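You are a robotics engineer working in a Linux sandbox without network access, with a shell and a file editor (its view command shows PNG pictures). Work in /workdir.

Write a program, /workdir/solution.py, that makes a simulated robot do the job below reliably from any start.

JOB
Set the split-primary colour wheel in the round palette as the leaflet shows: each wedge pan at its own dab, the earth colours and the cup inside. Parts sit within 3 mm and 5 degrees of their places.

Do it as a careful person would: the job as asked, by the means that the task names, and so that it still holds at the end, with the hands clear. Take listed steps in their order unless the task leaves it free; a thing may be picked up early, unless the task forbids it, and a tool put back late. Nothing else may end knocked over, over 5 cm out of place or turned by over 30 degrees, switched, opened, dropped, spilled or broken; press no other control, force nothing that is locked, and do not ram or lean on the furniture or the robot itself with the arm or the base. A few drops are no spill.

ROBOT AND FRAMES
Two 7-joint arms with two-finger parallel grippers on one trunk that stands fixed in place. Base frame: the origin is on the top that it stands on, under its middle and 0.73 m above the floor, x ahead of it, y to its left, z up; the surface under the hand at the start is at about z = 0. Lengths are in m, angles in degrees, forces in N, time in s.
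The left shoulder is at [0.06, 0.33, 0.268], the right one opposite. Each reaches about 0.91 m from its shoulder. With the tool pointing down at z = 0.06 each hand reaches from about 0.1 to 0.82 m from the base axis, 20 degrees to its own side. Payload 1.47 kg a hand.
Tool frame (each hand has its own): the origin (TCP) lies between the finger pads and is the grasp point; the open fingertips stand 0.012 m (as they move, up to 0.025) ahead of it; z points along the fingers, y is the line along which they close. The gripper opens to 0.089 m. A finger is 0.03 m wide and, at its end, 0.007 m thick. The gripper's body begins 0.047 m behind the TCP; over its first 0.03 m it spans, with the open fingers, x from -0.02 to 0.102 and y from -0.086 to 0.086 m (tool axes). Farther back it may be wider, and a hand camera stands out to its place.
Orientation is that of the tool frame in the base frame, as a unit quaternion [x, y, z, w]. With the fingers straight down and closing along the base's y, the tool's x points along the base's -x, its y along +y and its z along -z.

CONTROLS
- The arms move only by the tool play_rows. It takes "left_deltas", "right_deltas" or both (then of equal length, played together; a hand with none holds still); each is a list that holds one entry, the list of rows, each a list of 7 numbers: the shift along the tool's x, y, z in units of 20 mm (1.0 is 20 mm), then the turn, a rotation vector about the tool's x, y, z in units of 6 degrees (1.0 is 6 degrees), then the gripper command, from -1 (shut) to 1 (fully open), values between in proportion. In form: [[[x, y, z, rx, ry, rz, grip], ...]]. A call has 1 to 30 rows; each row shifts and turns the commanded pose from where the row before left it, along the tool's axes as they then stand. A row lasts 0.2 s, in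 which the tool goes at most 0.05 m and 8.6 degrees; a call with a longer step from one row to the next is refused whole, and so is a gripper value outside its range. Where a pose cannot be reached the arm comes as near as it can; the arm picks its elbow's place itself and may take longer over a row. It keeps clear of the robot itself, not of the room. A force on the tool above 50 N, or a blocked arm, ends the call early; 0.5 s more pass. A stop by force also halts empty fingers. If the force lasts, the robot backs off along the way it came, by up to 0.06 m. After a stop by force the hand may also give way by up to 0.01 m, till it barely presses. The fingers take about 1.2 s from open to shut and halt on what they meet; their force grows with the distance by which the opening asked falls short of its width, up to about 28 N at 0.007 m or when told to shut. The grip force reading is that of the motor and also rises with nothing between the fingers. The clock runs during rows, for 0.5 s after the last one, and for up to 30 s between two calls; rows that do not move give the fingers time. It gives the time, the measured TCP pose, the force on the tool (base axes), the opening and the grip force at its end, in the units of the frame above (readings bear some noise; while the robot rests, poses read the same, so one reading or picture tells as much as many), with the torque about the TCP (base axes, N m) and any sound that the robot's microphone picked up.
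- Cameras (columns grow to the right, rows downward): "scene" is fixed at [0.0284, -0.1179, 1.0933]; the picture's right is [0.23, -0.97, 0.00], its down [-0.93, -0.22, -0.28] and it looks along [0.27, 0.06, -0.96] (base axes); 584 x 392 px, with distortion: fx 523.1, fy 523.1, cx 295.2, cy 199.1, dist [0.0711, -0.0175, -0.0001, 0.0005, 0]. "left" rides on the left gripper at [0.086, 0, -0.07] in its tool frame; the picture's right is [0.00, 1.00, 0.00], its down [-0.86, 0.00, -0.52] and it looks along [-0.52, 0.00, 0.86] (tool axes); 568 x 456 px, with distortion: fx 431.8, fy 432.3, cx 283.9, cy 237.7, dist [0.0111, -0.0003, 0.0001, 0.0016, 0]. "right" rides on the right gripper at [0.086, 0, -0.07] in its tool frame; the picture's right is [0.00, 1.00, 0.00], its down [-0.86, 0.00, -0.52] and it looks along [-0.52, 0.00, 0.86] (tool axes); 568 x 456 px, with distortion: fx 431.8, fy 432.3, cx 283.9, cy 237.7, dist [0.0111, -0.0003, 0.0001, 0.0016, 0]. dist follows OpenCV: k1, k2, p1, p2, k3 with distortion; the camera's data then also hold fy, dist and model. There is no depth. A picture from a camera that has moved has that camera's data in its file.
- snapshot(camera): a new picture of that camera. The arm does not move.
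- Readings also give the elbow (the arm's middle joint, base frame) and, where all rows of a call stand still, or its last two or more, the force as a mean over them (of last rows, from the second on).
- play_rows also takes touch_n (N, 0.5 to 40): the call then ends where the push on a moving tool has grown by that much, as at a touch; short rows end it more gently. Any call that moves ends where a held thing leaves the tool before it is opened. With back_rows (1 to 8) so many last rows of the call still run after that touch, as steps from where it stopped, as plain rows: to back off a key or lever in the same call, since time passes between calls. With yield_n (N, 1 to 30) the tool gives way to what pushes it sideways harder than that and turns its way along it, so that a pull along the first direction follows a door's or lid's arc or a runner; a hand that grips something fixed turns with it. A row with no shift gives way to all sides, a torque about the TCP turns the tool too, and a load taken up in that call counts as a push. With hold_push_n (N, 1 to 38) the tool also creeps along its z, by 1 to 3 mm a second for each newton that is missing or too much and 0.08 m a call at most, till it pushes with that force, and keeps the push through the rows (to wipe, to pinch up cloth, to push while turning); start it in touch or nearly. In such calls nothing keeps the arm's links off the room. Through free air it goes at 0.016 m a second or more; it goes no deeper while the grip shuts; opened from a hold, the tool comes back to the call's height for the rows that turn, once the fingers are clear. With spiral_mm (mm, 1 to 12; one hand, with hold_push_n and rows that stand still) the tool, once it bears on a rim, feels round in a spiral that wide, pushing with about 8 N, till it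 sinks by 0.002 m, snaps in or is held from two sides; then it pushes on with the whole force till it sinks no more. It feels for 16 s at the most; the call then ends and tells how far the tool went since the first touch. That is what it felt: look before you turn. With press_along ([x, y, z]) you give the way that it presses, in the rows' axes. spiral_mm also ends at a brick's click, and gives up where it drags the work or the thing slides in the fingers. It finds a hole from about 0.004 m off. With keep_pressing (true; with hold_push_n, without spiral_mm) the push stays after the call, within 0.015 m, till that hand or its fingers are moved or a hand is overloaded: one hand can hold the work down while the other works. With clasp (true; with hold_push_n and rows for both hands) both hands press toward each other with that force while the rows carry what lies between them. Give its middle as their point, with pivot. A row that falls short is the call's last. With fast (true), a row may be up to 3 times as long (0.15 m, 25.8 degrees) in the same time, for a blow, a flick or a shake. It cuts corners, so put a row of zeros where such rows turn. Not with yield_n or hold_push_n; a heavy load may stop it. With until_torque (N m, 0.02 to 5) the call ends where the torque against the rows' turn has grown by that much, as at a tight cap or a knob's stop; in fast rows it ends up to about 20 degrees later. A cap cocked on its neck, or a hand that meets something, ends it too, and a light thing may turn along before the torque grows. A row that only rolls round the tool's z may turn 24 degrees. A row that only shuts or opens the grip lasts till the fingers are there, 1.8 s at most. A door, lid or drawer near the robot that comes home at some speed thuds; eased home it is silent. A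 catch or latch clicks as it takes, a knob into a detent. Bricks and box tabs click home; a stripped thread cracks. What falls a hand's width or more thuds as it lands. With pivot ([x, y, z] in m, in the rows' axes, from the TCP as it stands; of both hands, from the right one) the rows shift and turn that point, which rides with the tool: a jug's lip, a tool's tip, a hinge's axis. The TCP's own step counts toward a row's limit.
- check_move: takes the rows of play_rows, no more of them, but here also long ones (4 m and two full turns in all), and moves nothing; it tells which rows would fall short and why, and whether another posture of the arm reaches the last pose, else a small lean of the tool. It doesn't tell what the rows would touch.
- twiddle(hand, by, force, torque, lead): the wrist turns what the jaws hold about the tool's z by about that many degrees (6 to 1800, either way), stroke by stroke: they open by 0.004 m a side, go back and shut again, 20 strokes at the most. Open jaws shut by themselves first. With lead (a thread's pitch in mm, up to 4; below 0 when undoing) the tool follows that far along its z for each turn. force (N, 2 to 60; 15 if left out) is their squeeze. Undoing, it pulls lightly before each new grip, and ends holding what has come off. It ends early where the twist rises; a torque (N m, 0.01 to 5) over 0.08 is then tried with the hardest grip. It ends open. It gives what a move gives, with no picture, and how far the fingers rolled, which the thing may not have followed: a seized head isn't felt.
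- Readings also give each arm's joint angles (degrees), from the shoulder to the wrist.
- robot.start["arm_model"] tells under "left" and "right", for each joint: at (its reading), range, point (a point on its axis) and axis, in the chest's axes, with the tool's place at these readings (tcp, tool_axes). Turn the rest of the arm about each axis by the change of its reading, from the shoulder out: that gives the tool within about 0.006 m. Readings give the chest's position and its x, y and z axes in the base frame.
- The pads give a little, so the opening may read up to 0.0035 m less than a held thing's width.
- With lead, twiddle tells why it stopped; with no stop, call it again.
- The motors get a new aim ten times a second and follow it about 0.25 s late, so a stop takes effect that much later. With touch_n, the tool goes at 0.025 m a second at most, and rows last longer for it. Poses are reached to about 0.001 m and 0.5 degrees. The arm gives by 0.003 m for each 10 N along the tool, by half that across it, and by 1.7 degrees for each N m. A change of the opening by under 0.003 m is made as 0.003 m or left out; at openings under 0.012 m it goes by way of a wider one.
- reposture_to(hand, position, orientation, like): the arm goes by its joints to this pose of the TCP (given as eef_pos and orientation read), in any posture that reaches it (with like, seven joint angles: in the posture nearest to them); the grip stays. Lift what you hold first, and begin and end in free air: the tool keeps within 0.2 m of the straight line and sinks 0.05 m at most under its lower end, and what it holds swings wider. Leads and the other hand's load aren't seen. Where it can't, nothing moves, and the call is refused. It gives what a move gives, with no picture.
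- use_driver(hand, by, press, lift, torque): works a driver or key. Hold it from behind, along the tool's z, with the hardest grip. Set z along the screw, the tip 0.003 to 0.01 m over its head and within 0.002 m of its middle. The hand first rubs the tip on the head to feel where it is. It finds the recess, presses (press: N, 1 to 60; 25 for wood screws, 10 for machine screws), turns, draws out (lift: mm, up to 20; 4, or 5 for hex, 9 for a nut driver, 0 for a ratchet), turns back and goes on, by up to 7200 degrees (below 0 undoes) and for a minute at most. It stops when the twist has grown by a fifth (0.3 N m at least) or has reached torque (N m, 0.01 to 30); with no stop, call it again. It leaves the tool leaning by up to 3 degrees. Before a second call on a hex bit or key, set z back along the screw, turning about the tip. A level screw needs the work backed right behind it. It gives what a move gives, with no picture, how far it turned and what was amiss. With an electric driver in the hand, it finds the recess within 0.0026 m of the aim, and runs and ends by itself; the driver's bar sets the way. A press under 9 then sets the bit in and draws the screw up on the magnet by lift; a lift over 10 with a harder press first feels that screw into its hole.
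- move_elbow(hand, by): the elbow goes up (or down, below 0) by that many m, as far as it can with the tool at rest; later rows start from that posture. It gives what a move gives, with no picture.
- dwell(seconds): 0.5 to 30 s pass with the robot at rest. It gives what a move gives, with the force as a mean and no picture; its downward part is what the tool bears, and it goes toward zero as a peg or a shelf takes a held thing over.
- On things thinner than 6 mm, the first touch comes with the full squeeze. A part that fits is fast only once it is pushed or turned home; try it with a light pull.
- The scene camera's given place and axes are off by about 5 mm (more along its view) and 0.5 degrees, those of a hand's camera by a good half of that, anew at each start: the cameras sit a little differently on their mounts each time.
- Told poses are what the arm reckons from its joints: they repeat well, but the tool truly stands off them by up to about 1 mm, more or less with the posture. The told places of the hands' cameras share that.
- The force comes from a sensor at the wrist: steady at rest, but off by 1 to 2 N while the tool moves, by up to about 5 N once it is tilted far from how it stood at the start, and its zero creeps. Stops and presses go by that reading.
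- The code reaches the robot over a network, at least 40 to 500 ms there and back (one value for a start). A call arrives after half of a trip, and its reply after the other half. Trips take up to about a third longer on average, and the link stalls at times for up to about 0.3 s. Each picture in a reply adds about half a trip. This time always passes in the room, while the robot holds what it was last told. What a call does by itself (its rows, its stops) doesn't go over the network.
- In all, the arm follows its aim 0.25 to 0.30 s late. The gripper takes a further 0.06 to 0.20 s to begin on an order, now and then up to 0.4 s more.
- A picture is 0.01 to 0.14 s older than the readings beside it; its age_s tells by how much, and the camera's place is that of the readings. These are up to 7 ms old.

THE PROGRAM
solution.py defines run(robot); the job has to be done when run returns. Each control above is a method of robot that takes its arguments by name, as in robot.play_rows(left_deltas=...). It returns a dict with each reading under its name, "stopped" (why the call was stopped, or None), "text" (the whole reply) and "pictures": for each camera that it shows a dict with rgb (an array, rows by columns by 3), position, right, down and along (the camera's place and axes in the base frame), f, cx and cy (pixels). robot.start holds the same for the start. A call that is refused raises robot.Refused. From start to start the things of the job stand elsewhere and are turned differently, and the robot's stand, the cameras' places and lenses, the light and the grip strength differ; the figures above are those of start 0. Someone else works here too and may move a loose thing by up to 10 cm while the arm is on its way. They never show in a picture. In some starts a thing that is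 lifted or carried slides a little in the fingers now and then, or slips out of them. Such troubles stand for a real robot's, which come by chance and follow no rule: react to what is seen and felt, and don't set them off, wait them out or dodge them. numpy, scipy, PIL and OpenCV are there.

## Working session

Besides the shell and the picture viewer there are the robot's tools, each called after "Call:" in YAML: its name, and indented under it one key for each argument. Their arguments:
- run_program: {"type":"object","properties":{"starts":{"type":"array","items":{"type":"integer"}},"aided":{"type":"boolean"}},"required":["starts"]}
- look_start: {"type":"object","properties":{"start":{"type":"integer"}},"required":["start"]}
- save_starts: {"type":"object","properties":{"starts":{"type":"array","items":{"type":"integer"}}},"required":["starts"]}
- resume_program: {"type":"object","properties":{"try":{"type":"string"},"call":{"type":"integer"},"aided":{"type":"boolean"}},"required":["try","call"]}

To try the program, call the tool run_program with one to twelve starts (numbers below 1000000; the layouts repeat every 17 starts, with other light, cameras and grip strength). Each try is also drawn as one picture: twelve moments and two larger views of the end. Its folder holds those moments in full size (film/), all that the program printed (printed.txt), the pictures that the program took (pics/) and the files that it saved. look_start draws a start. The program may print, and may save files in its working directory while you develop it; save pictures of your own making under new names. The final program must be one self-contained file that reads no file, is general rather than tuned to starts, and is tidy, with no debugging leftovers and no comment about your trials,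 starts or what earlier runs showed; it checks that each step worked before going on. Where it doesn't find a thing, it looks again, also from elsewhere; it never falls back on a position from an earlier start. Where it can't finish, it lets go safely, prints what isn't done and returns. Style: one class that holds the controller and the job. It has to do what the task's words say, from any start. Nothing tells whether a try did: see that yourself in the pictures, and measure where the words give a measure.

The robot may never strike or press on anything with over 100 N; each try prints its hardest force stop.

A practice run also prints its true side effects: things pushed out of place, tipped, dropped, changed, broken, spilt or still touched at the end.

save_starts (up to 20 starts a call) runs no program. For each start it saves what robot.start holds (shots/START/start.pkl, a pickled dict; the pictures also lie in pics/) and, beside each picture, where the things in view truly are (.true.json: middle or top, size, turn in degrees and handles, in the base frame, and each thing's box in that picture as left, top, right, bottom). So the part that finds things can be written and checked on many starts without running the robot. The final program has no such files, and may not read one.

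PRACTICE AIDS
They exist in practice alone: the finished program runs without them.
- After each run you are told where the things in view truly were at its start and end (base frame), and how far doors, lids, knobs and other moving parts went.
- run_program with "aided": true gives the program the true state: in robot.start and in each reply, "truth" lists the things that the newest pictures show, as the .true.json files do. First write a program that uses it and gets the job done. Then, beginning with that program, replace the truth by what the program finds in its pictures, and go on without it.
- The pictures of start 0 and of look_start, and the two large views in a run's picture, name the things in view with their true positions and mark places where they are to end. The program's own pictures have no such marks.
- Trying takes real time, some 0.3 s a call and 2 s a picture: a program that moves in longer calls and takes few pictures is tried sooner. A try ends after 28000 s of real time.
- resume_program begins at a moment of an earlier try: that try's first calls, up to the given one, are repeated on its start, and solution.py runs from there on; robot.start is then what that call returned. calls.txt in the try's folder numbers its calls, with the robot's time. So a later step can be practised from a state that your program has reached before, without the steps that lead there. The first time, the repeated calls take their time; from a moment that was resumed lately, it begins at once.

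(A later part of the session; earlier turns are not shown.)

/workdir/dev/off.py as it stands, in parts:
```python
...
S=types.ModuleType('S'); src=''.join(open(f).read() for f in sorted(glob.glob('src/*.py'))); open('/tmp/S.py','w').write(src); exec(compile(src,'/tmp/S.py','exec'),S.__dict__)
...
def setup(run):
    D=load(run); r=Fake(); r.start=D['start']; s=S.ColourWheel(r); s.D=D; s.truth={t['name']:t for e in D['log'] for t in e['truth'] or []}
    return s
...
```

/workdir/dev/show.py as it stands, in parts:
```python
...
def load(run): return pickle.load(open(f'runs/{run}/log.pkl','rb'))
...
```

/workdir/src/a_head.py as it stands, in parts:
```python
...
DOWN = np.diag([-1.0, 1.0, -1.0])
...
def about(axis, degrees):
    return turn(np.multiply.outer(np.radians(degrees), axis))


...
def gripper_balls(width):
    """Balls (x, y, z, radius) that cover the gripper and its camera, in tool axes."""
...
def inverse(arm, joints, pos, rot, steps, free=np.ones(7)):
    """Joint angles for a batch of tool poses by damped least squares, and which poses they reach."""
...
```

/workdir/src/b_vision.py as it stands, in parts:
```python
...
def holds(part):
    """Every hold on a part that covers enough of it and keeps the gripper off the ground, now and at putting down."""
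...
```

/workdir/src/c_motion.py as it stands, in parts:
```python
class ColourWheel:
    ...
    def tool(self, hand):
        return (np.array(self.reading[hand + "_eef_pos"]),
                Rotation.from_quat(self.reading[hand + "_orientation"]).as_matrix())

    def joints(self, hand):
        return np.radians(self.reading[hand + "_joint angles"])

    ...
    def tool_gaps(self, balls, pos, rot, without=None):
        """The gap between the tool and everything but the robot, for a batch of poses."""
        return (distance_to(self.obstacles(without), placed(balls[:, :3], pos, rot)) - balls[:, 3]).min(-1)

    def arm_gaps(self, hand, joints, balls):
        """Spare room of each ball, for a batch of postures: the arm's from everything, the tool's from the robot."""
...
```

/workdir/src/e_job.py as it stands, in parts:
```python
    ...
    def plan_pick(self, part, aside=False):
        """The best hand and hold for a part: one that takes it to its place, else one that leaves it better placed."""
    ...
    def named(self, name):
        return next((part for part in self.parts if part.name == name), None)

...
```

```bash
cd /workdir && cat dev/off.py dev/show.py; grep -v '  rec\|enlist' runs/009_start0/trace.txt | head -40; cat t4.py | head -40
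```

```text
import sys,os,time,glob,types; sys.path.insert(0,'dev')
from show import *
np.set_printoptions(precision=3,suppress=True,linewidth=190)
S=types.ModuleType('S'); src=''.join(open(f).read() for f in sorted(glob.glob('src/*.py'))); open('/tmp/S.py','w').write(src); exec(compile(src,'/tmp/S.py','exec'),S.__dict__)
RUNS=['007_start0','007_start6']+['008_start%d'%i for i in (1,2,8,10,11,13)]
class Fake:
    Refused=KeyError
    def dwell(s,**k): return s.e['reading']
    def snapshot(s,camera): return {'pictures':{camera:dict(s.e['pic'],rgb=cv2.imdecode(s.e['pic']['rgb'],1))}}
def setup(run):
    D=load(run); r=Fake(); r.start=D['start']; s=S.ColourWheel(r); s.D=D; s.truth={t['name']:t for e in D['log'] for t in e['truth'] or []}
    return s
def view(s,i):
    s.robot.e=s.D['log'][i]; v=s.snap(s.robot.e['hand']); v.i=i; v.tag=s.robot.e['tag']; return v
def overlay(v,things,centre=None,half=.05,size=300,dots=True):
    if centre is None: o=np.zeros(2); k=size/568; W,H=size,int(456*k)
    else:
        c=S.project(v,centre); h=half*v.lens[0,0]/S.length(centre-v.pos); o=c-h; k=size/2/h; W=H=size
    im=v.rgb*(0.6+0.4*v.clear[...,None])
    im=cv2.warpAffine(im,np.array([[k,0,-o[0]*k],[0,k,-o[1]*k]]),(W,H),flags=cv2.INTER_CUBIC).clip(0,255).astype('u1')[:,:,::-1].copy()
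    for t in things if dots else []:
        m=S.match(v,t.shape,t.pos[None],t.rot[None],.001)
        for p,q,w in zip(S.project(v,m.points),m.merit,m.weight):
            if w>0: cv2.circle(im,tuple(((p-o)*k*8).round().astype(int)),8,(0,255,0) if q>.35 else (0,0,255),-1,cv2.LINE_AA,3)
    return im
def calib(s,quiet=True):
    L=s.D['log']
    for h in S.HANDS:
        sg=[]
        for i,e in enumerate(L):
            if e['tag']=='pal' and e['hand']==h:
                v=view(s,i); f=s.see_palette(v,s.D['centre'],.05)
                if f: sg.append((v,f))
        s.palette=s.calibrate(sg); out=[]
        for v,f in sg:
            s.correct(v); g=S.refit([v],s.palette,(.002,.001,.0005),(.01,.01,.005,.01,.01,.1)); out.append(((g.pos-s.palette.pos)*1000).round(1))
        if not quiet: print('  ',h,[round(float(f.quality),2) for v,f in sg],s.mount[h][:3]*1e3,np.degrees(s.mount[h][3:]),(s.palette.pos-s.D['centre'])[:2]*1e3,np.degrees(S.between(np.eye(3),s.palette.rot)[2]).round(2),abs(np.array(out)).max(0))
    s.board=S.Record(pos=s.palette.pos*(1,1,0),rot=s.palette.rot)
import sys,pickle,cv2,numpy as np
def mosaic(ims,cols,out='v/a.png'):
    ims=list(ims); H=max(i.shape[0] for i in ims);W=max(i.shape[1] for i in ims)
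    ims=[np.pad(i,((0,H-i.shape[0]),(0,W-i.shape[1]),(0,0))) for i in ims]
    while len(ims)%cols: ims.append(ims[0]*0)
    cv2.imwrite(out,np.vstack([np.hstack(ims[i:i+cols]) for i in range(0,len(ims),cols)]))
def load(run): return pickle.load(open(f'runs/{run}/log.pkl','rb'))
if __name__=='__main__':
    L=load(sys.argv[1])['log']; sc=float(sys.argv[2]); ims=[]
    idx=[int(a) for a in sys.argv[4:]] or range(len(L))
    for i in idx:
        e=L[i]; im=cv2.resize(cv2.imdecode(e['pic']['rgb'],1)[:,:,::-1],None,fx=sc,fy=sc,interpolation=cv2.INTER_AREA)
        cv2.putText(im,f"{i} {e['tag'][:22]}",(3,12),0,.45,(255,255,0),1); ims.append(im)
    mosaic(ims,int(sys.argv[3]))
  52 #9 cal 6 [340.8 -45.   27. ] 0.04 [-0.2  0.  -0.  -2.7 -8.6  7.2]
  92 #17 cal 6 [340.1 -44.7  27. ] 0.02 [-2.6  0.6 -4.  -0.2 -0.1  4. ]
  92 #17 leaflet leaflet [518.6 -35.9   0.1] t0.1 q0.71 s37 cNone
 146 #22 PLAN raw umber 1.0 left final True cost 1.9 w 0.030 open 0.046 tooltilt 1 up [0. 0. 1.] cpu 0.3
 154 #23   track raw umber True q0.84 moved [-0.8 -0.4 -1.3] tilt 0.4
 166 #24   inhand q0.51 [-0.2  0.3  0.4] [ 0.  -1.5 -0. ] 0.03
 166 #24   pal True q0.80 [ 0.6 -0.4  0. ]
 177 #25   pal True q0.81 [ 0. -0. -0.]
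 177 #25   track raw umber True q0.59 moved [1.1 0.9 1.1] tilt 0.7 off [1.3 0.7 1.1]
 177 #25 PLAN red sienna 92.6 left final False cost 14.3 w 0.030 open 0.046 tooltilt 18 up [0.  0.3 1. ] cpu 0.2
 178 #25 REFUSED reposture_to it found no way there; nothing moved
 180 #25 REFUSED reposture_to it found no way there; nothing moved
 180 #25 REFUSED reposture_to it found no way there; nothing moved
 180 #25 NO TRAVEL left [74. 52.  0. 60. 18. 72. 72.]
 180 #25 NO PICK red sienna 0.0456
 180 #25 PLAN red sienna 92.6 left final False cost 14.3 w 0.030 open 0.046 tooltilt 48 up [0.  0.3 1. ] cpu 0.2
 182 #25 REFUSED reposture_to it found no way there; nothing moved
 182 #25 REFUSED reposture_to it found no way there; nothing moved
 182 #25 REFUSED reposture_to it found no way there; nothing moved
 182 #25 NO TRAVEL left [  54.   74.   34.   36.   12.   89. -108.]
 182 #25 NO PICK red sienna 0.0456
 182 #25 PLAN red sienna 92.6 left final False cost 20.2 w 0.030 open 0.046 tooltilt 18 up [0.  0.3 1. ] cpu 0.2
 183 #25 REFUSED reposture_to it found no way there; nothing moved
 183 #25 REFUSED reposture_to it found no way there; nothing moved
 183 #25 REFUSED reposture_to it found no way there; nothing moved
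 183 #25 NO TRAVEL left [74. 52.  0. 60. 18. 72. 72.]
 183 #25 NO PICK red sienna 0.0456
 183 #25 PLAN red sienna 92.6 left final False cost 20.3 w 0.030 open 0.046 tooltilt 48 up [0.  0.3 1. ] cpu 0.2
 185 #25 REFUSED reposture_to it found no way there; nothing moved
 185 #25 REFUSED reposture_to it found no way there; nothing moved
 185 #25 REFUSED reposture_to it found no way there; nothing moved
 185 #25 NO TRAVEL left [  54.   74.   34.   36.   12.   89. -108.]
 185 #25 NO PICK red sienna 0.0456
 185 #25 PLAN red sienna 92.6 left final False cost 26.2 w 0.030 open 0.046 tooltilt 18 up [0.  0.3 1. ] cpu 0.3
 187 #25 REFUSED reposture_to it found no way there; nothing moved
 187 #25 REFUSED reposture_to it found no way there; nothing moved
 188 #25 REFUSED reposture_to it found no way there; nothing moved
 188 #25 NO TRAVEL left [74. 52.  0. 60. 18. 72. 72.]
 188 #25 NO PICK red sienna 0.0456
 188 #25 PLAN red sienna 92.6 left final False cost 26.3 w 0.030 open 0.046 tooltilt 48 up [0.  0.3 1. ] cpu 0.3
import sys; sys.path.insert(0,'dev')
from meas import *
log=pickle.load(open('runs/006_start0/log.pkl','rb')); g={t:r['pictures'][c] for t,c,r in log}
p=g['shelf']
def ray(u,v): return p['along']+(u/1.1-p['cx'])/p['f']*p['right']+(v/1.1-p['cy'])/p['f']*p['down']
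for u,v in((292,255),(285,10)):
    d=ray(u,v); print('corner',p['position']+d*(.64-p['position'][1])/d[1])
d=ray(262,302); a=p['position']+d*(.73-p['position'][0])/d[0]; print(a)
for u,v in((432,319),(392,500),(150,405),(415,312),(264,260)):
    d=ray(u,v); print(p['position']+d*(a[2]-p['position'][2])/d[2])
for t,c,r in log: print(t,[(k['centre']) for k in r['truth'] if 'cup' in k['name']])
ims=[]
for t in('grey low','grey shut','grey over','grey near','lemon shut','lemon near'):
    im=g[t]['rgb'][186:456,184:384,::-1]; ims.append(cv2.resize((255*(im/255.)**.55).astype('u1'),None,fx=3,fy=3,interpolation=cv2.INTER_CUBIC))
cv2.imwrite('v/a.png',np.vstack([np.hstack(ims[:3]),np.hstack(ims[3:])]))
```

View /workdir/start0/pics/000_scene.png

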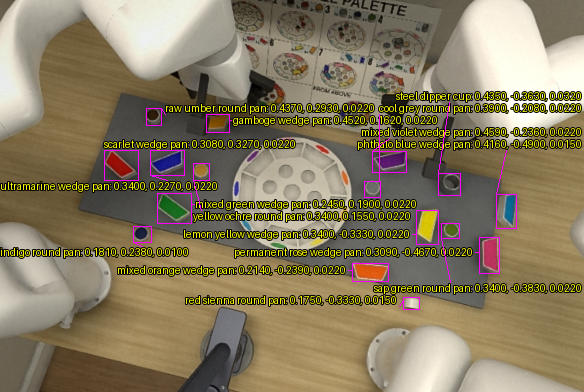

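```bash
cd /workdir && cat >> dev/off.py <<'E'
def restore(run,i):
    s=setup(run); e=s.D['log'][i]; st=e['state']; sh=dict(S.SHAPES,palette=S.PALETTE,leaflet=S.LEAFLET)
    mk=lambda d: d and S.Record(**{k:(sh[v] if k=='shape' else v) for k,v in d.items()})
    s.parts=[mk(d) for d in st['parts']]; s.palette,s.board,s.leaflet=(mk(st[k]) for k in('palette','board','leaflet'))
    s.held=st['held'] and s.named(st['held']); s.mount=dict(st['mount']); s.grey=dict(st['grey']); s.reading=e['reading']; s.active=e['hand']
    s.aim={h:s.tool(h) for h in S.HANDS}
    return s
E
cat > t5.py <<'E'
from dev.off import *
s=restore('009_start0',25); p=s.named('red sienna'); print(p.pos,p.rot[:,2])
print({h:np.degrees(s.joints(h)) for h in S.HANDS}, s.arms['right'].point[0], np.degrees(s.arms['right'].limits))
s.plan_pick(p)
H=S.holds(p); print(len(H))
arm=s.arms['right']
rng=np.random.default_rng(0)
for h in sorted(H,key=lambda h:h.cost)[:400]:
    pos=p.pos+p.rot@h.pos; rot=p.rot@h.rot
    b=S.gripper_balls(h.most+.009); g=s.tool_gaps(b,pos,rot,p)
    if g<0.001: continue
    q=rng.uniform(*arm.limits,(150,7)); q,ok=S.inverse(arm,q,np.tile(pos,(150,1)),np.tile(rot,(150,1,1)),40)
    G=s.arm_gaps('right',q,b); m=np.where(ok,G.min(1),-1); k=m.argmax()
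    print('c%.1f w%.3f'%(h.cost,h.most),'z',rot[:,2].round(2),'x',rot[:,0].round(2),'up',h.up.round(2),ok.sum(),'gap %.3f'%m[k],G[k].argmin(),np.degrees(q[k]).round())
E
python t5.py | head -70
```

```text
[ 0.174 -0.333  0.015] [ 0.995  0.085 -0.045]
{'left': array([ 58.3,  10.1,   1.4, 128. ,  -2.8,  42. ,  92. ]), 'right': array([  0.4, -46.3,  -0.4, 142.8,  -0.1,  83.3,  90.1])} [ 0.06  -0.33   0.268] [[-172. -113. -172.    0. -172.  -92. -172.]
 [ 172.  115.  172.  178.  172.  175.  172.]]
242
c11.3 w0.030 z [-0.3  -0.03 -0.95] x [ 0.95  0.08 -0.3 ] up [0.   0.26 0.97] 55 gap 0.012 135 [ 50. -63. -73. 177. -60.  77.  38.]
c12.0 w0.030 z [-0.74 -0.06 -0.67] x [-0.67 -0.06  0.74] up [0.   0.26 0.97] 60 gap 0.025 97 [  28.   43.  -30.  131. -164.  -60.  -23.]
c12.5 w0.030 z [-0.04 -0.   -1.  ] x [ 1.    0.09 -0.04] up [0.   0.5  0.87] 8 gap -0.021 135 [  95.   34. -118.  174. -130.  -37.  102.]
c12.5 w0.030 z [-0.3  -0.03 -0.95] x [ 0.95  0.08 -0.3 ] up [0.   0.5  0.87] 56 gap 0.008 135 [ -55.   16.   64.  156.  158.  -37. -155.]
c12.8 w0.030 z [-0.54 -0.05 -0.84] x [-0.84 -0.07  0.54] up [0.   0.5  0.87] 64 gap -0.012 133 [ 170.  -24. -166.  143.  172.  -46.    7.]
c13.0 w0.030 z [-0.74 -0.06 -0.67] x [-0.67 -0.06  0.74] up [0.   0.5  0.87] 67 gap 0.022 97 [-163.  -40.  163.  132. -172.  -58.  -13.]
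c13.1 w0.030 z [-0.02 -0.26 -0.96] x [ 1.    0.09 -0.04] up [0.13 0.48 0.87] 18 gap -0.019 135 [ 135.    9. -102.  165.  172.  -26. -146.]
c13.1 w0.030 z [-0.07  0.25 -0.96] x [ 1.    0.09 -0.04] up [-0.13  0.48  0.87] 33 gap -0.011 135 [ 62. -16. -86. 163. 172. -28. 161.]
c20.0 w0.030 z [-0.04 -0.   -1.  ] x [-1.   -0.09  0.04] up [-0.  1. -0.] 9 gap -0.068 133 [ 100.   28. -122.  173. -136.  -33.  -71.]
c20.0 w0.030 z [-0.04 -0.   -1.  ] x [ 1.    0.09 -0.04] up [0. 1. 0.] 9 gap -0.024 135 [  50.  -13.  -40.  169.  160.  -25. -156.]
c20.0 w0.030 z [ 0.21  0.02 -0.98] x [-0.97 -0.08 -0.22] up [-0.  1. -0.] 0 gap -1.000 11 [ 172.  -83.  -85.    0.  165.  -92. -104.]
c20.0 w0.030 z [ 0.21  0.02 -0.98] x [0.97 0.08 0.22] up [ 0.  1. -0.] 0 gap -1.000 31 [-172.   90.  117.  178.  -68.   67.  -12.]
c20.0 w0.030 z [-0.3  -0.03 -0.95] x [-0.95 -0.08  0.3 ] up [-0.  1.  0.] 50 gap -0.044 133 [ 133.   68. -104.  178.   62.   80.  134.]
c20.0 w0.030 z [-0.3  -0.03 -0.95] x [ 0.95  0.08 -0.3 ] up [0. 1. 0.] 52 gap 0.005 135 [  59.   17.  -65.  156. -160.  -36.  150.]
c20.2 w0.030 z [-0.54 -0.05 -0.84] x [-0.84 -0.07  0.54] up [-0.  1.  0.] 72 gap -0.012 133 [  72.  -55.  -86.  165.  -51.   81. -140.]
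c20.2 w0.030 z [ 0.46  0.04 -0.89] x [-0.88 -0.08 -0.46] up [-0.  1. -0.] 0 gap -1.000 107 [-172.  -22.   11.  178. -165.  -37.  176.]
c20.2 w0.030 z [ 0.46  0.04 -0.89] x [0.88 0.08 0.46] up [ 0.  1. -0.] 0 gap -1.000 20 [-172. -103.  -69.  178.  -80.  121.  156.]
c20.5 w0.030 z [-0.74 -0.06 -0.67] x [-0.67 -0.06  0.74] up [-0.  1.  0.] 68 gap 0.022 97 [  17.   40.  -17.  132. -172.  -58.  -13.]
c20.6 w0.030 z [ 0.67  0.06 -0.74] x [0.74 0.06 0.67] up [ 0.  1. -0.] 7 gap -0.112 132 [-164.   26.  -11.  176. -167.  -21.  -14.]
c20.8 w0.030 z [ 0.84  0.07 -0.54] x [0.54 0.05 0.84] up [ 0.  1. -0.] 30 gap -0.108 130 [  92.  -97.  135.  176. -102.  -92.  -94.]
c22.0 w0.030 z [-0.04 -0.   -1.  ] x [-1.   -0.09  0.04] up [ 0.    1.   -0.04] 10 gap -0.068 133 [ -63.  -17.   48.  170. -153.  -26.  -46.]
c22.0 w0.030 z [-0.04 -0.   -1.  ] x [ 1.    0.09 -0.04] up [ 0.    1.   -0.04] 7 gap -0.024 135 [  71.  -22.  -54.  172.  143.  -29. -132.]
c22.0 w0.030 z [ 0.21  0.02 -0.98] x [-0.97 -0.08 -0.22] up [ 0.    1.   -0.04] 0 gap -1.000 133 [ 114. -113.   -8.  178.  -35.  153.  -96.]
c22.0 w0.030 z [ 0.21  0.02 -0.98] x [0.97 0.08 0.22] up [ 0.    1.   -0.04] 0 gap -1.000 132 [ 140. -113.   -6.  178.  -29.  163.  115.]
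c22.0 w0.030 z [-0.3  -0.03 -0.95] x [-0.95 -0.08  0.3 ] up [ 0.    1.   -0.04] 53 gap -0.044 133 [  76.   94.  -90.  167. -106.  -92.  -97.]
c22.0 w0.030 z [-0.3  -0.03 -0.95] x [ 0.95  0.08 -0.3 ] up [ 0.    1.   -0.04] 66 gap 0.006 135 [ 48. -66. -74. 178. -62.  80.  38.]
c22.2 w0.030 z [-0.54 -0.05 -0.84] x [-0.84 -0.07  0.54] up [ 0.    1.   -0.04] 76 gap -0.012 133 [-31.  29.  39. 144. 159. -48.  24.]
c22.2 w0.030 z [ 0.46  0.04 -0.89] x [-0.88 -0.08 -0.46] up [ 0.    1.   -0.04] 0 gap -1.000 29 [172. -91.  78. 178.  89. 116.  15.]
c22.2 w0.030 z [ 0.46  0.04 -0.89] x [0.88 0.08 0.46] up [ 0.    1.   -0.04] 0 gap -1.000 130 [-169.  -16.    4.  178. -170.  -32.   -0.]
c22.5 w0.030 z [-0.74 -0.06 -0.67] x [-0.67 -0.06  0.74] up [ 0.    1.   -0.04] 63 gap 0.022 97 [  95.  -41. -102.  154.  -36.   79. -148.]
c22.6 w0.030 z [ 0.67  0.06 -0.74] x [-0.74 -0.06 -0.67] up [ 0.    1.   -0.04] 2 gap -0.112 132 [ 154.   33.   51.  178.  157.  -23. -130.]
c22.6 w0.030 z [ 0.67  0.06 -0.74] x [0.74 0.06 0.67] up [ 0.    1.   -0.04] 4 gap -0.112 132 [-170.   26.   -2.  176. -172.  -21.   -5.]
c22.8 w0.030 z [ 0.84  0.07 -0.54] x [0.54 0.05 0.84] up [ 0.    1.   -0.04] 12 gap -0.107 130 [  -3.  -47. -166.  163.  172.  -29.   16.]
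c25.1 w0.020 z [-0.04 -0.   -1.  ] x [-0.09  1.   -0.  ] up [ 0.    1.   -0.04] 3 gap -0.028 128 [-137.   12.  145.  169.  164.  -25.  109.]
c25.1 w0.020 z [-0.04 -0.   -1.  ] x [ 0.09 -1.   -0.  ] up [ 0.    1.   -0.04] 12 gap -0.028 105 [ 71. -22. -53. 172. 144. -29. -42.]
c25.1 w0.020 z [-0.02 -0.26 -0.96] x [-0.09  0.96 -0.26] up [ 0.    1.   -0.04] 23 gap -0.029 128 [ 136.    9. -103.  166.  172.  -25.  124.]
c25.1 w0.020 z [-0.07  0.25 -0.96] x [-0.07  0.96  0.26] up [ 0.    1.   -0.04] 22 gap -0.023 128 [  61.   -7.  -92.  164. -172.  -27.   47.]
c25.1 w0.020 z [-0.07  0.25 -0.96] x [ 0.07 -0.96 -0.26] up [ 0.    1.   -0.04] 35 gap -0.023 105 [  61.  -16.  -86.  164.  172.  -27. -110.]
c25.1 w0.020 z [-0.02 -0.26 -0.96] x [ 0.09 -0.96  0.26] up [ 0.    1.   -0.04] 21 gap -0.029 105 [-148.    2. -172.  168.  157.  -27.  -33.]
c25.2 w0.020 z [ 0.   -0.5  -0.87] x [-0.1   0.86 -0.5 ] up [ 0.    1.   -0.04] 20 gap -0.025 128 [-80. -20. 132. 159. 172. -31. 143.]
c25.2 w0.020 z [-0.08  0.49 -0.87] x [-0.05  0.86  0.5 ] up [ 0.    1.   -0.04] 57 gap -0.014 128 [-103.   27.   61.  156.  172.  -34.   54.]
c25.2 w0.020 z [-0.08  0.49 -0.87] x [ 0.05 -0.86 -0.5 ] up [ 0.    1.   -0.04] 48 gap -0.014 105 [-103.   27.   61.  156.  172.  -34. -126.]
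c25.2 w0.020 z [ 0.   -0.5  -0.87] x [ 0.1  -0.86  0.5 ] up [ 0.    1.   -0.04] 24 gap -0.025 105 [-80. -20. 132. 159. 172. -31. -37.]
c25.4 w0.020 z [-0.09  0.7  -0.71] x [-0.03  0.71  0.71] up [ 0.    1.   -0.04] 72 gap -0.005 128 [ -81.   34.   26.  146. -172.  -43.   24.]
c25.4 w0.020 z [ 0.03 -0.71 -0.71] x [ 0.09 -0.7   0.71] up [ 0.    1.   -0.04] 64 gap -0.020 105 [ 93.  34. -30. 150. 172. -40. -27.]
c25.6 w0.020 z [-0.1   0.86 -0.5 ] x [-0.    0.5   0.87] up [ 0.    1.   -0.04] 67 gap -0.000 128 [ 44. 115. -76. 149.  66. 155. 126.]
c25.6 w0.020 z [ 0.05 -0.86 -0.5 ] x [ 0.08 -0.49  0.87] up [ 0.    1.   -0.04] 62 gap -0.017 105 [ 140. -109. -106.  154.  -69.  152. -132.]
```

```bash
cd /workdir && ls runs; for r in runs/00[1-6]*; do echo $r $(ls $r | tr '\n' ' ') $(wc -l < $r/printed.txt); done; grep -n "0.175" runs/00[1-6]*/printed.txt | cut -c1-260 | head -30
```

```text
002_start1
003_start0
004_start0
005_start0
006_start0
007_start0
007_start6
008_start1
008_start10
008_start11
008_start13
008_start2
008_start8
009_start0
runs/002_start1 pics
runs/003_start0 calls.txt film film.png log.pkl pics printed.txt solution.py 35
runs/004_start0 calls.txt film film.png log.pkl pics printed.txt solution.py 26
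runs/005_start0 calls.txt film film.png log.pkl pics printed.txt solution.py 58
runs/006_start0 calls.txt film film.png log.pkl pics printed.txt solution.py 131
runs/003_start0/printed.txt:25:{'stopped': None, 'text': "right hand would fall short: row 8, 9, 10 (row 8: the arm would meet the robot's body; short by 0.032 m and 0.0 degrees; no clear posture reaches the last pose from here)", 'right hand would fall short'
runs/004_start0/printed.txt:5:right go [ 0.485 -0.175  0.125] err [ 0.6 -2.   0.3] 0.38 [83.6, -6.4, -64.1, 144.8, -33.2, 22.5, -132.1] [-0.3, -0.1, 0.0] t 10.0
runs/005_start0/printed.txt:51:right rep [ 0.384 -0.175  0.161] err [ 0.3 -0.1 -0.1] 0.18 [ 33. -12.   0. 141. -16.  58. -57.] dq 0.4 travel 79.0 dt 2.7 real 1.6 None
runs/006_start0/printed.txt:105:180 0 0.175 right hand would fall short: row 3, 4 (row 3: joint 2, 4 at its end (1 is at the shoulder); short by 0.018 m and 0.0 degrees; no clear posture reaches the last pose from here; it does with the tool turned by [-11.0, 
runs/006_start0/printed.txt:110:180 -15 0.175 every row is in reach
runs/006_start0/printed.txt:115:180 -30 0.175 every row is in reach
runs/006_start0/printed.txt:120:180 -45 0.175 every row is in reach
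runs/006_start0/printed.txt:125:90 0 0.175 right hand would fall short: row 8, 9, 10, 11, 12 (row 8: joint 2, 4 at its end (1 is at the shoulder); short by 0.006 m and 3.0 degrees; no clear posture reaches the last pose from here)
runs/006_start0/printed.txt:130:135 -30 0.175 every row is in reachbash: runs/002_start1/printed.txt: No such file or directory
```

```bash
cd /workdir && sed -n 95,131p runs/006_start0/printed.txt | cut -c1-330; grep -n -B8 -A8 "check_move" runs/006_start0/solution.py | tail -40
```

```text
  mv [-0.3  0.   0. ] got [-1.1 -0.2 -0.1] [0.2994, -0.3303, 0.1202] [1.0, -0.001, 0.0, -0.001] [0.0, -0.3, 0.0] 0.0369 126.0
  mv [0.  0.3 0. ] got [ 0.   1.1 -0.2] [0.2994, -0.3292, 0.12] [1.0, 0.0, 0.0, -0.001] [0.0, -0.4, 0.0] 0.0369 127.1
  mv [0.  0.3 0. ] got [0. 0. 0.] [0.2994, -0.3292, 0.12] [1.0, -0.001, 0.0, -0.001] [0.1, -0.2, 0.1] 0.0369 128.2
  mv [0.  0.3 0. ] got [0. 0. 0.] [0.2994, -0.3292, 0.12] [1.0, -0.001, 0.0, -0.001] [0.1, -0.3, 0.1] 0.0369 129.3
  mv [ 0.  -0.3  0. ] got [0. 0. 0.] [0.2994, -0.3292, 0.12] [1.0, -0.001, 0.0, -0.001] [0.1, -0.4, 0.1] 0.0369 130.4
  mv [ 0.  -0.3  0. ] got [0. 0. 0.] [0.2994, -0.3292, 0.12] [1.0, -0.001, 0.0, -0.001] [-0.1, -0.3, 0.0] 0.0369 131.5
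  mv [ 0.  -0.3  0. ] got [0. 0. 0.] [0.2994, -0.3292, 0.12] [1.0, -0.001, 0.0, -0.001] [0.0, -0.4, 0.0] 0.0369 132.6
180 0 0.25 every row is in reach
180 0 0.22 right hand would fall short: row 3 (row 3: joint 4 at its end (1 is at the shoulder); short by 0.017 m and 0.0 degrees; another posture of the arm reaches the last pose)
180 0 0.2 right hand would fall short: row 4 (row 4: joint 2, 4 at its end (1 is at the shoulder); short by 0.034 m and 0.0 degrees; another posture of the arm reaches the last pose)
180 0 0.175 right hand would fall short: row 3, 4 (row 3: joint 2, 4 at its end (1 is at the shoulder); short by 0.018 m and 0.0 degrees; no clear posture reaches the last pose from here; it does with the tool turned by [-11.0, 11.0, 0.0] degrees about the base axes)
180 0 0.15 right hand would fall short: row 3, 4, 5 (row 3: joint 2, 4 at its end (1 is at the shoulder); short by 0.009 m and 0.0 degrees; no clear posture reaches the last pose from here)
180 -15 0.25 every row is in reach
180 -15 0.22 every row is in reach
180 -15 0.2 every row is in reach
180 -15 0.175 every row is in reach
180 -15 0.15 right hand would fall short: row 5 (row 5: joint 4 at its end (1 is at the shoulder); short by 0.02 m and 2.0 degrees; no clear posture reaches the last pose from here)
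180 -30 0.25 every row is in reach
180 -30 0.22 every row is in reach
180 -30 0.2 every row is in reach
180 -30 0.175 every row is in reach
180 -30 0.15 right hand would fall short: row 5 (row 5: the arm would meet the robot's body; short by 0.017 m and 3.0 degrees; no clear posture reaches the last pose from here)
180 -45 0.25 every row is in reach
180 -45 0.22 every row is in reach
180 -45 0.2 every row is in reach
180 -45 0.175 every row is in reach
180 -45 0.15 right hand would fall short: row 6 (row 6: the arm would meet the robot's body; short by 0.023 m and 6.0 degrees; no clear posture reaches the last pose from here)
90 0 0.25 every row is in reach
90 0 0.22 right hand would fall short: row 11, 12 (row 11: joint 2, 4 at its end (1 is at the shoulder); short by 0.005 m and 3.0 degrees; another posture of the arm reaches the last pose)
90 0 0.2 right hand would fall short: row 10, 11, 12 (row 10: joint 2, 4 at its end (1 is at the shoulder); short by 0.012 m and 7.0 degrees; no clear posture reaches the last pose from here; it does with the tool turned by [0.0, 15.0, 0.0] degrees about the base axes)
90 0 0.175 right hand would fall short: row 8, 9, 10, 11, 12 (row 8: joint 2, 4 at its end (1 is at the shoulder); short by 0.006 m and 3.0 degrees; no clear posture reaches the last pose from here)
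90 0 0.15 right hand would fall short: row 7, 8, 9, 10, 11, 12 (row 7: joint 2, 4 at its end (1 is at the shoulder); short by 0.006 m and 3.0 degrees; no clear posture reaches the last pose from here)
135 -30 0.25 every row is in reach
135 -30 0.22 every row is in reach
135 -30 0.2 every row is in reach
135 -30 0.175 every row is in reach
135 -30 0.15 right hand would fall short: row 6, 7 (row 6: the arm would meet the robot's body; short by 0.008 m and 2.0 degrees; no clear posture reaches the last pose from here)
105-        if off:
106-            b.play(h,[[0]*6+[b.g[h]]]*3,hold_push_n=8,spiral_mm=4); print(b.last['text'])
107-        b.grip(h,w+.007); mv([0,0,.06],4); b.snap(h,nm+' done')
108-        print([t for t in b.log[-1][2]['truth'] if nm in t['name']])
109-    b.rep(h,[.3,-.33,.12],down(180))
110-    for d in ([.0003,0,0],[.0003,0,0],[-.0003,0,0],[-.0003,0,0],[-.0003,0,0],[0,.0003,0],[0,.0003,0],[0,.0003,0],[0,-.0003,0],[0,-.0003,0],[0,-.0003,0]): mv(d)
111-    for yaw,pit in((180,0),(180,-15),(180,-30),(180,-45),(90,0),(135,-30)):
112-        for x in(.25,.22,.20,.175,.15):
113:            print(yaw,pit,x,robot.check_move(right_deltas=[b.rows(h,[x,-.333,.035],down(yaw,pit))])['text'][:330])
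114-    b.save()
```

```bash
cd /workdir && cat > t5.py <<'E'
from dev.off import *
s=restore('009_start0',25); arm=s.arms['right']
b=S.gripper_balls(.037)
n=[('room',14),('rest',14),('wrist-upper',6),('tool-rest',len(b)),('tool-upper',len(b)),('tool-5',len(b))]
names=[f'{a}{i}' for a,k in n for i in range(k)]
for lean in (0,15,30,45):
  for x in (.25,.22,.2,.175,.16):
    rot=S.about(S.Z,180)@S.DOWN@S.about(S.Y,-lean)
    out=[]
    for sw in (0,.6,1.2):
        q=np.array([[-sw,-.2,sw,2,0,1.2,0.]]); q,ok=S.inverse(arm,q,np.array([[x,-.333,.035]]),rot[None],40,1.*(np.arange(7)!=2))
        G=s.arm_gaps('right',q,b)[0]; out.append('%s %s %.3f %s'%(int(ok[0]),np.degrees(q[0]).round().astype(int),G.min(),names[G.argmin()]))
    print(lean,x,' | '.join(out))
print(rot,len(names),len(G))
E
python t5.py
```

```text
0 0.25 0 [ -1 -38   0 178   0  33  -1] 0.031 wrist-upper3 | 0 [-18 -39  34 178  37  37 -22] 0.003 wrist-upper0 | 0 [-42 -57  69 178  68  57 -41] -0.055 wrist-upper1
0 0.22 0 [ -1 -89   0 178   0  71  -1] 0.023 tool-upper50 | 0 [ -6 -74  34 178  38  63 -14] 0.003 wrist-upper0 | 0 [-26 -76  69 178  71  73 -34] -0.057 wrist-upper1
0 0.2 0 [  -1 -113    0  178    0   99   -1] -0.045 tool-upper50 | 0 [  15 -113   34  178   30  105    0] -0.051 tool-upper50 | 0 [  24 -113   69  178   13  111  -23] -0.069 tool-upper50
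0 0.175 0 [  -2 -113    0  178    0  107   -2] -0.067 tool-upper50 | 0 [  17 -113   34  178   28  115    1] -0.071 tool-upper50 | 0 [ 113 -113   69  178   22  174   39] -0.106 wrist-upper5
0 0.16 0 [  -2 -113    0  178    0  113   -2] -0.082 tool-upper50 | 0 [  17 -113   34  178   27  121    0] -0.078 tool-upper50 | 0 [  78 -113   69  178  -17  141   -5] -0.098 tool-upper45
15 0.25 1 [ -1 -19   0 172   0  42  -1] 0.034 tool-547 | 1 [-29 -22  34 171  18  44 -14] 0.030 wrist-upper0 | 1 [-57 -38  69 169  45  55 -33] -0.005 wrist-upper1
15 0.22 1 [ -1 -27   0 177   0  44  -1] 0.034 tool-547 | 1 [-26 -30  34 177  24  47 -17] 0.010 wrist-upper0 | 1 [-52 -49  69 174  52  63 -38] -0.028 wrist-upper1
15 0.2 0 [ -1 -34   0 178   0  48  -1] 0.031 wrist-upper3 | 0 [-23 -37  34 178  27  51 -18] 0.005 wrist-upper0 | 1 [-47 -57  69 177  56  69 -39] -0.040 wrist-upper1
15 0.175 0 [ -1 -49   0 178   0  57  -1] 0.031 wrist-upper3 | 0 [-18 -51  34 178  31  60 -19] 0.004 wrist-upper0 | 0 [-40 -68  69 178  59  79 -39] -0.046 wrist-upper1
15 0.16 0 [ -1 -64   0 178   0  68  -1] 0.030 tool-upper50 | 0 [-14 -64  34 178  32  70 -17] 0.004 wrist-upper0 | 0 [-33 -76  69 178  61  87 -36] -0.047 wrist-upper1
30 0.25 1 [ -1  -4   0 159   0  55   0] 0.034 tool-547 | 1 [-34  -5  34 159   3  55  -3] 0.034 tool-547 | 1 [-67 -10  69 159  11  56 -10] 0.034 tool-547
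30 0.22 1 [ -1  -9   0 165   0  55   0] 0.034 tool-547 | 1 [-33 -11  34 165   7  55  -6] 0.034 tool-547 | 1 [-63 -22  69 164  23  58 -19] 0.033 tool-547
30 0.2 1 [ -1 -13   0 169   0  55   0] 0.034 tool-547 | 1 [-32 -16  34 168  10  55  -9] 0.034 tool-547 | 1 [-60 -29  69 167  30  61 -25] 0.017 wrist-upper1
30 0.175 1 [ -1 -19   0 173   0  56   0] 0.016 tool-upper23 | 1 [-30 -22  34 173  14  57 -12] 0.016 tool-upper23 | 1 [-56 -37  69 171  37  66 -30] -0.005 wrist-upper1
30 0.16 1 [ -1 -23   0 176  -1  56   0] 0.002 tool-upper23 | 1 [-28 -26  34 176  17  58 -13] 0.002 tool-upper23 | 1 [-53 -43  69 174  41  69 -32] -0.017 wrist-upper1
45 0.25 1 [ -1  10   0 146   0  68   0] 0.033 tool-547 | 1 [-36  13  34 146  -7  69   6] 0.033 tool-547 | 1 [-73  31  69 145 -25  75  24] 0.033 tool-547
45 0.22 1 [ -1   6   0 152   0  66   0] 0.033 tool-547 | 1 [-36   7  34 152  -5  67   4] 0.033 tool-547 | 1 [-73  19  69 152 -17  69  15] 0.033 tool-547
45 0.2 1 [ -1   3   0 156   0  65   0] 0.033 tool-547 | 1 [-36   4  34 156  -3  65   2] 0.033 tool-547 | 1 [-72  10  69 156  -9  66   8] 0.033 tool-547
45 0.175 1 [ -1   0   0 161  -1  64   0] 0.012 tool-upper23 | 1 [-35  -1  34 161   0  64  -1] 0.012 tool-upper23 | 1 [-69  -1  69 161   1  64  -1] 0.012 tool-upper23
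45 0.16 1 [ -1  -3   0 164  -1  64   0] -0.002 tool-upper23 | 1 [-34  -3  34 164   1  64  -2] -0.002 tool-upper23 | 1 [-67  -7  69 164   7  64  -6] -0.002 tool-upper23
[[ 0.707 -0.    -0.707]
 [-0.    -1.     0.   ]
 [-0.707  0.    -0.707]] 187 187
```

```bash
cd /workdir && ls shots/0 shots/0/pics && python - <<'E'
import json
for t in json.load(open('shots/0/pics/000_scene.true.json')):
    if any(k in t['name'] for k in ('sienna','phthalo','scarlet','leaflet','palette')): print(t)
E
```

```text
shots/0:
pics
start.pkl

shots/0/pics:
000_left.json
000_left.png
000_left.true.json
000_right.json
000_right.png
000_right.true.json
000_scene.json
000_scene.png
000_scene.true.jsonTraceback (most recent call last):
  File "<stdin>", line 3, in <module>
  File "<stdin>", line 3, in <genexpr>
TypeError: string indices must be integers, not 'str'
```

```bash
cd /workdir && python - <<'E'
import json,pickle
d=json.load(open('shots/0/pics/000_scene.true.json')); print(d.keys())
for t in d['things']:
    if any(k in t['name'] for k in ('sienna','phthalo','scarlet','leaflet','palette')): print(t)
print([t['name'] for t in d['things']])
print(pickle.load(open('shots/0/start.pkl','rb')).keys())
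E
```

```text
dict_keys(['time_s', 'things'])
{'name': 'scarlet wedge pan', 'centre': [0.308, 0.327, 0.022], 'size': [0.072, 0.031, 0.02], 'yaw': -118.0, 'tilt': 0, 'foot_top_z': [0.012, 0.032], 'box': [104, 150, 138, 180]}
{'name': 'phthalo blue wedge pan', 'centre': [0.416, -0.49, 0.015], 'size': [0.072, 0.031, 0.02], 'yaw': -179.0, 'tilt': 28, 'foot_top_z': [-0.001, 0.031], 'box': [496, 194, 516, 228]}
{'name': 'red sienna round pan', 'centre': [0.175, -0.333, 0.015], 'size': [0.03, 0.03, 0.02], 'yaw': 95.0, 'tilt': 90, 'foot_top_z': [-0.003, 0.032], 'box': [403, 297, 419, 309]}
['scarlet wedge pan', 'mixed orange wedge pan', 'gamboge wedge pan', 'lemon yellow wedge pan', 'mixed green wedge pan', 'phthalo blue wedge pan', 'ultramarine wedge pan', 'mixed violet wedge pan', 'permanent rose wedge pan', 'yellow ochre round pan', 'red sienna round pan', 'raw umber round pan', 'sap green round pan', 'indigo round pan', 'cool grey round pan', 'steel dipper cup']
dict_keys(['stopped', 'text', 't', 'left_eef_pos', 'left_orientation', 'left_force', 'left_torque', 'left_gripper_width', 'left_gripper_force', 'left_joint angles', 'left_elbow', 'right_eef_pos', 'right_orientation', 'right_force', 'right_torque', 'right_gripper_width', 'right_gripper_force', 'right_joint angles', 'right_elbow', 'chest position', 'chest axes', 'pictures', 'arm_model'])
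```

```bash
cd /workdir && ls runs/009_start0/film; python dev/show.py 009_start0 0.5 4 6 7 8 9 14 15 16 17
```

```text
00_0s.png
01_14s.png
02_25s.png
03_41s.png
04_58s.png
05_72s.png
06_91s.png
07_133s.png
08_149s.png
09_168s.png
10_188s.png
11_208s.png
```

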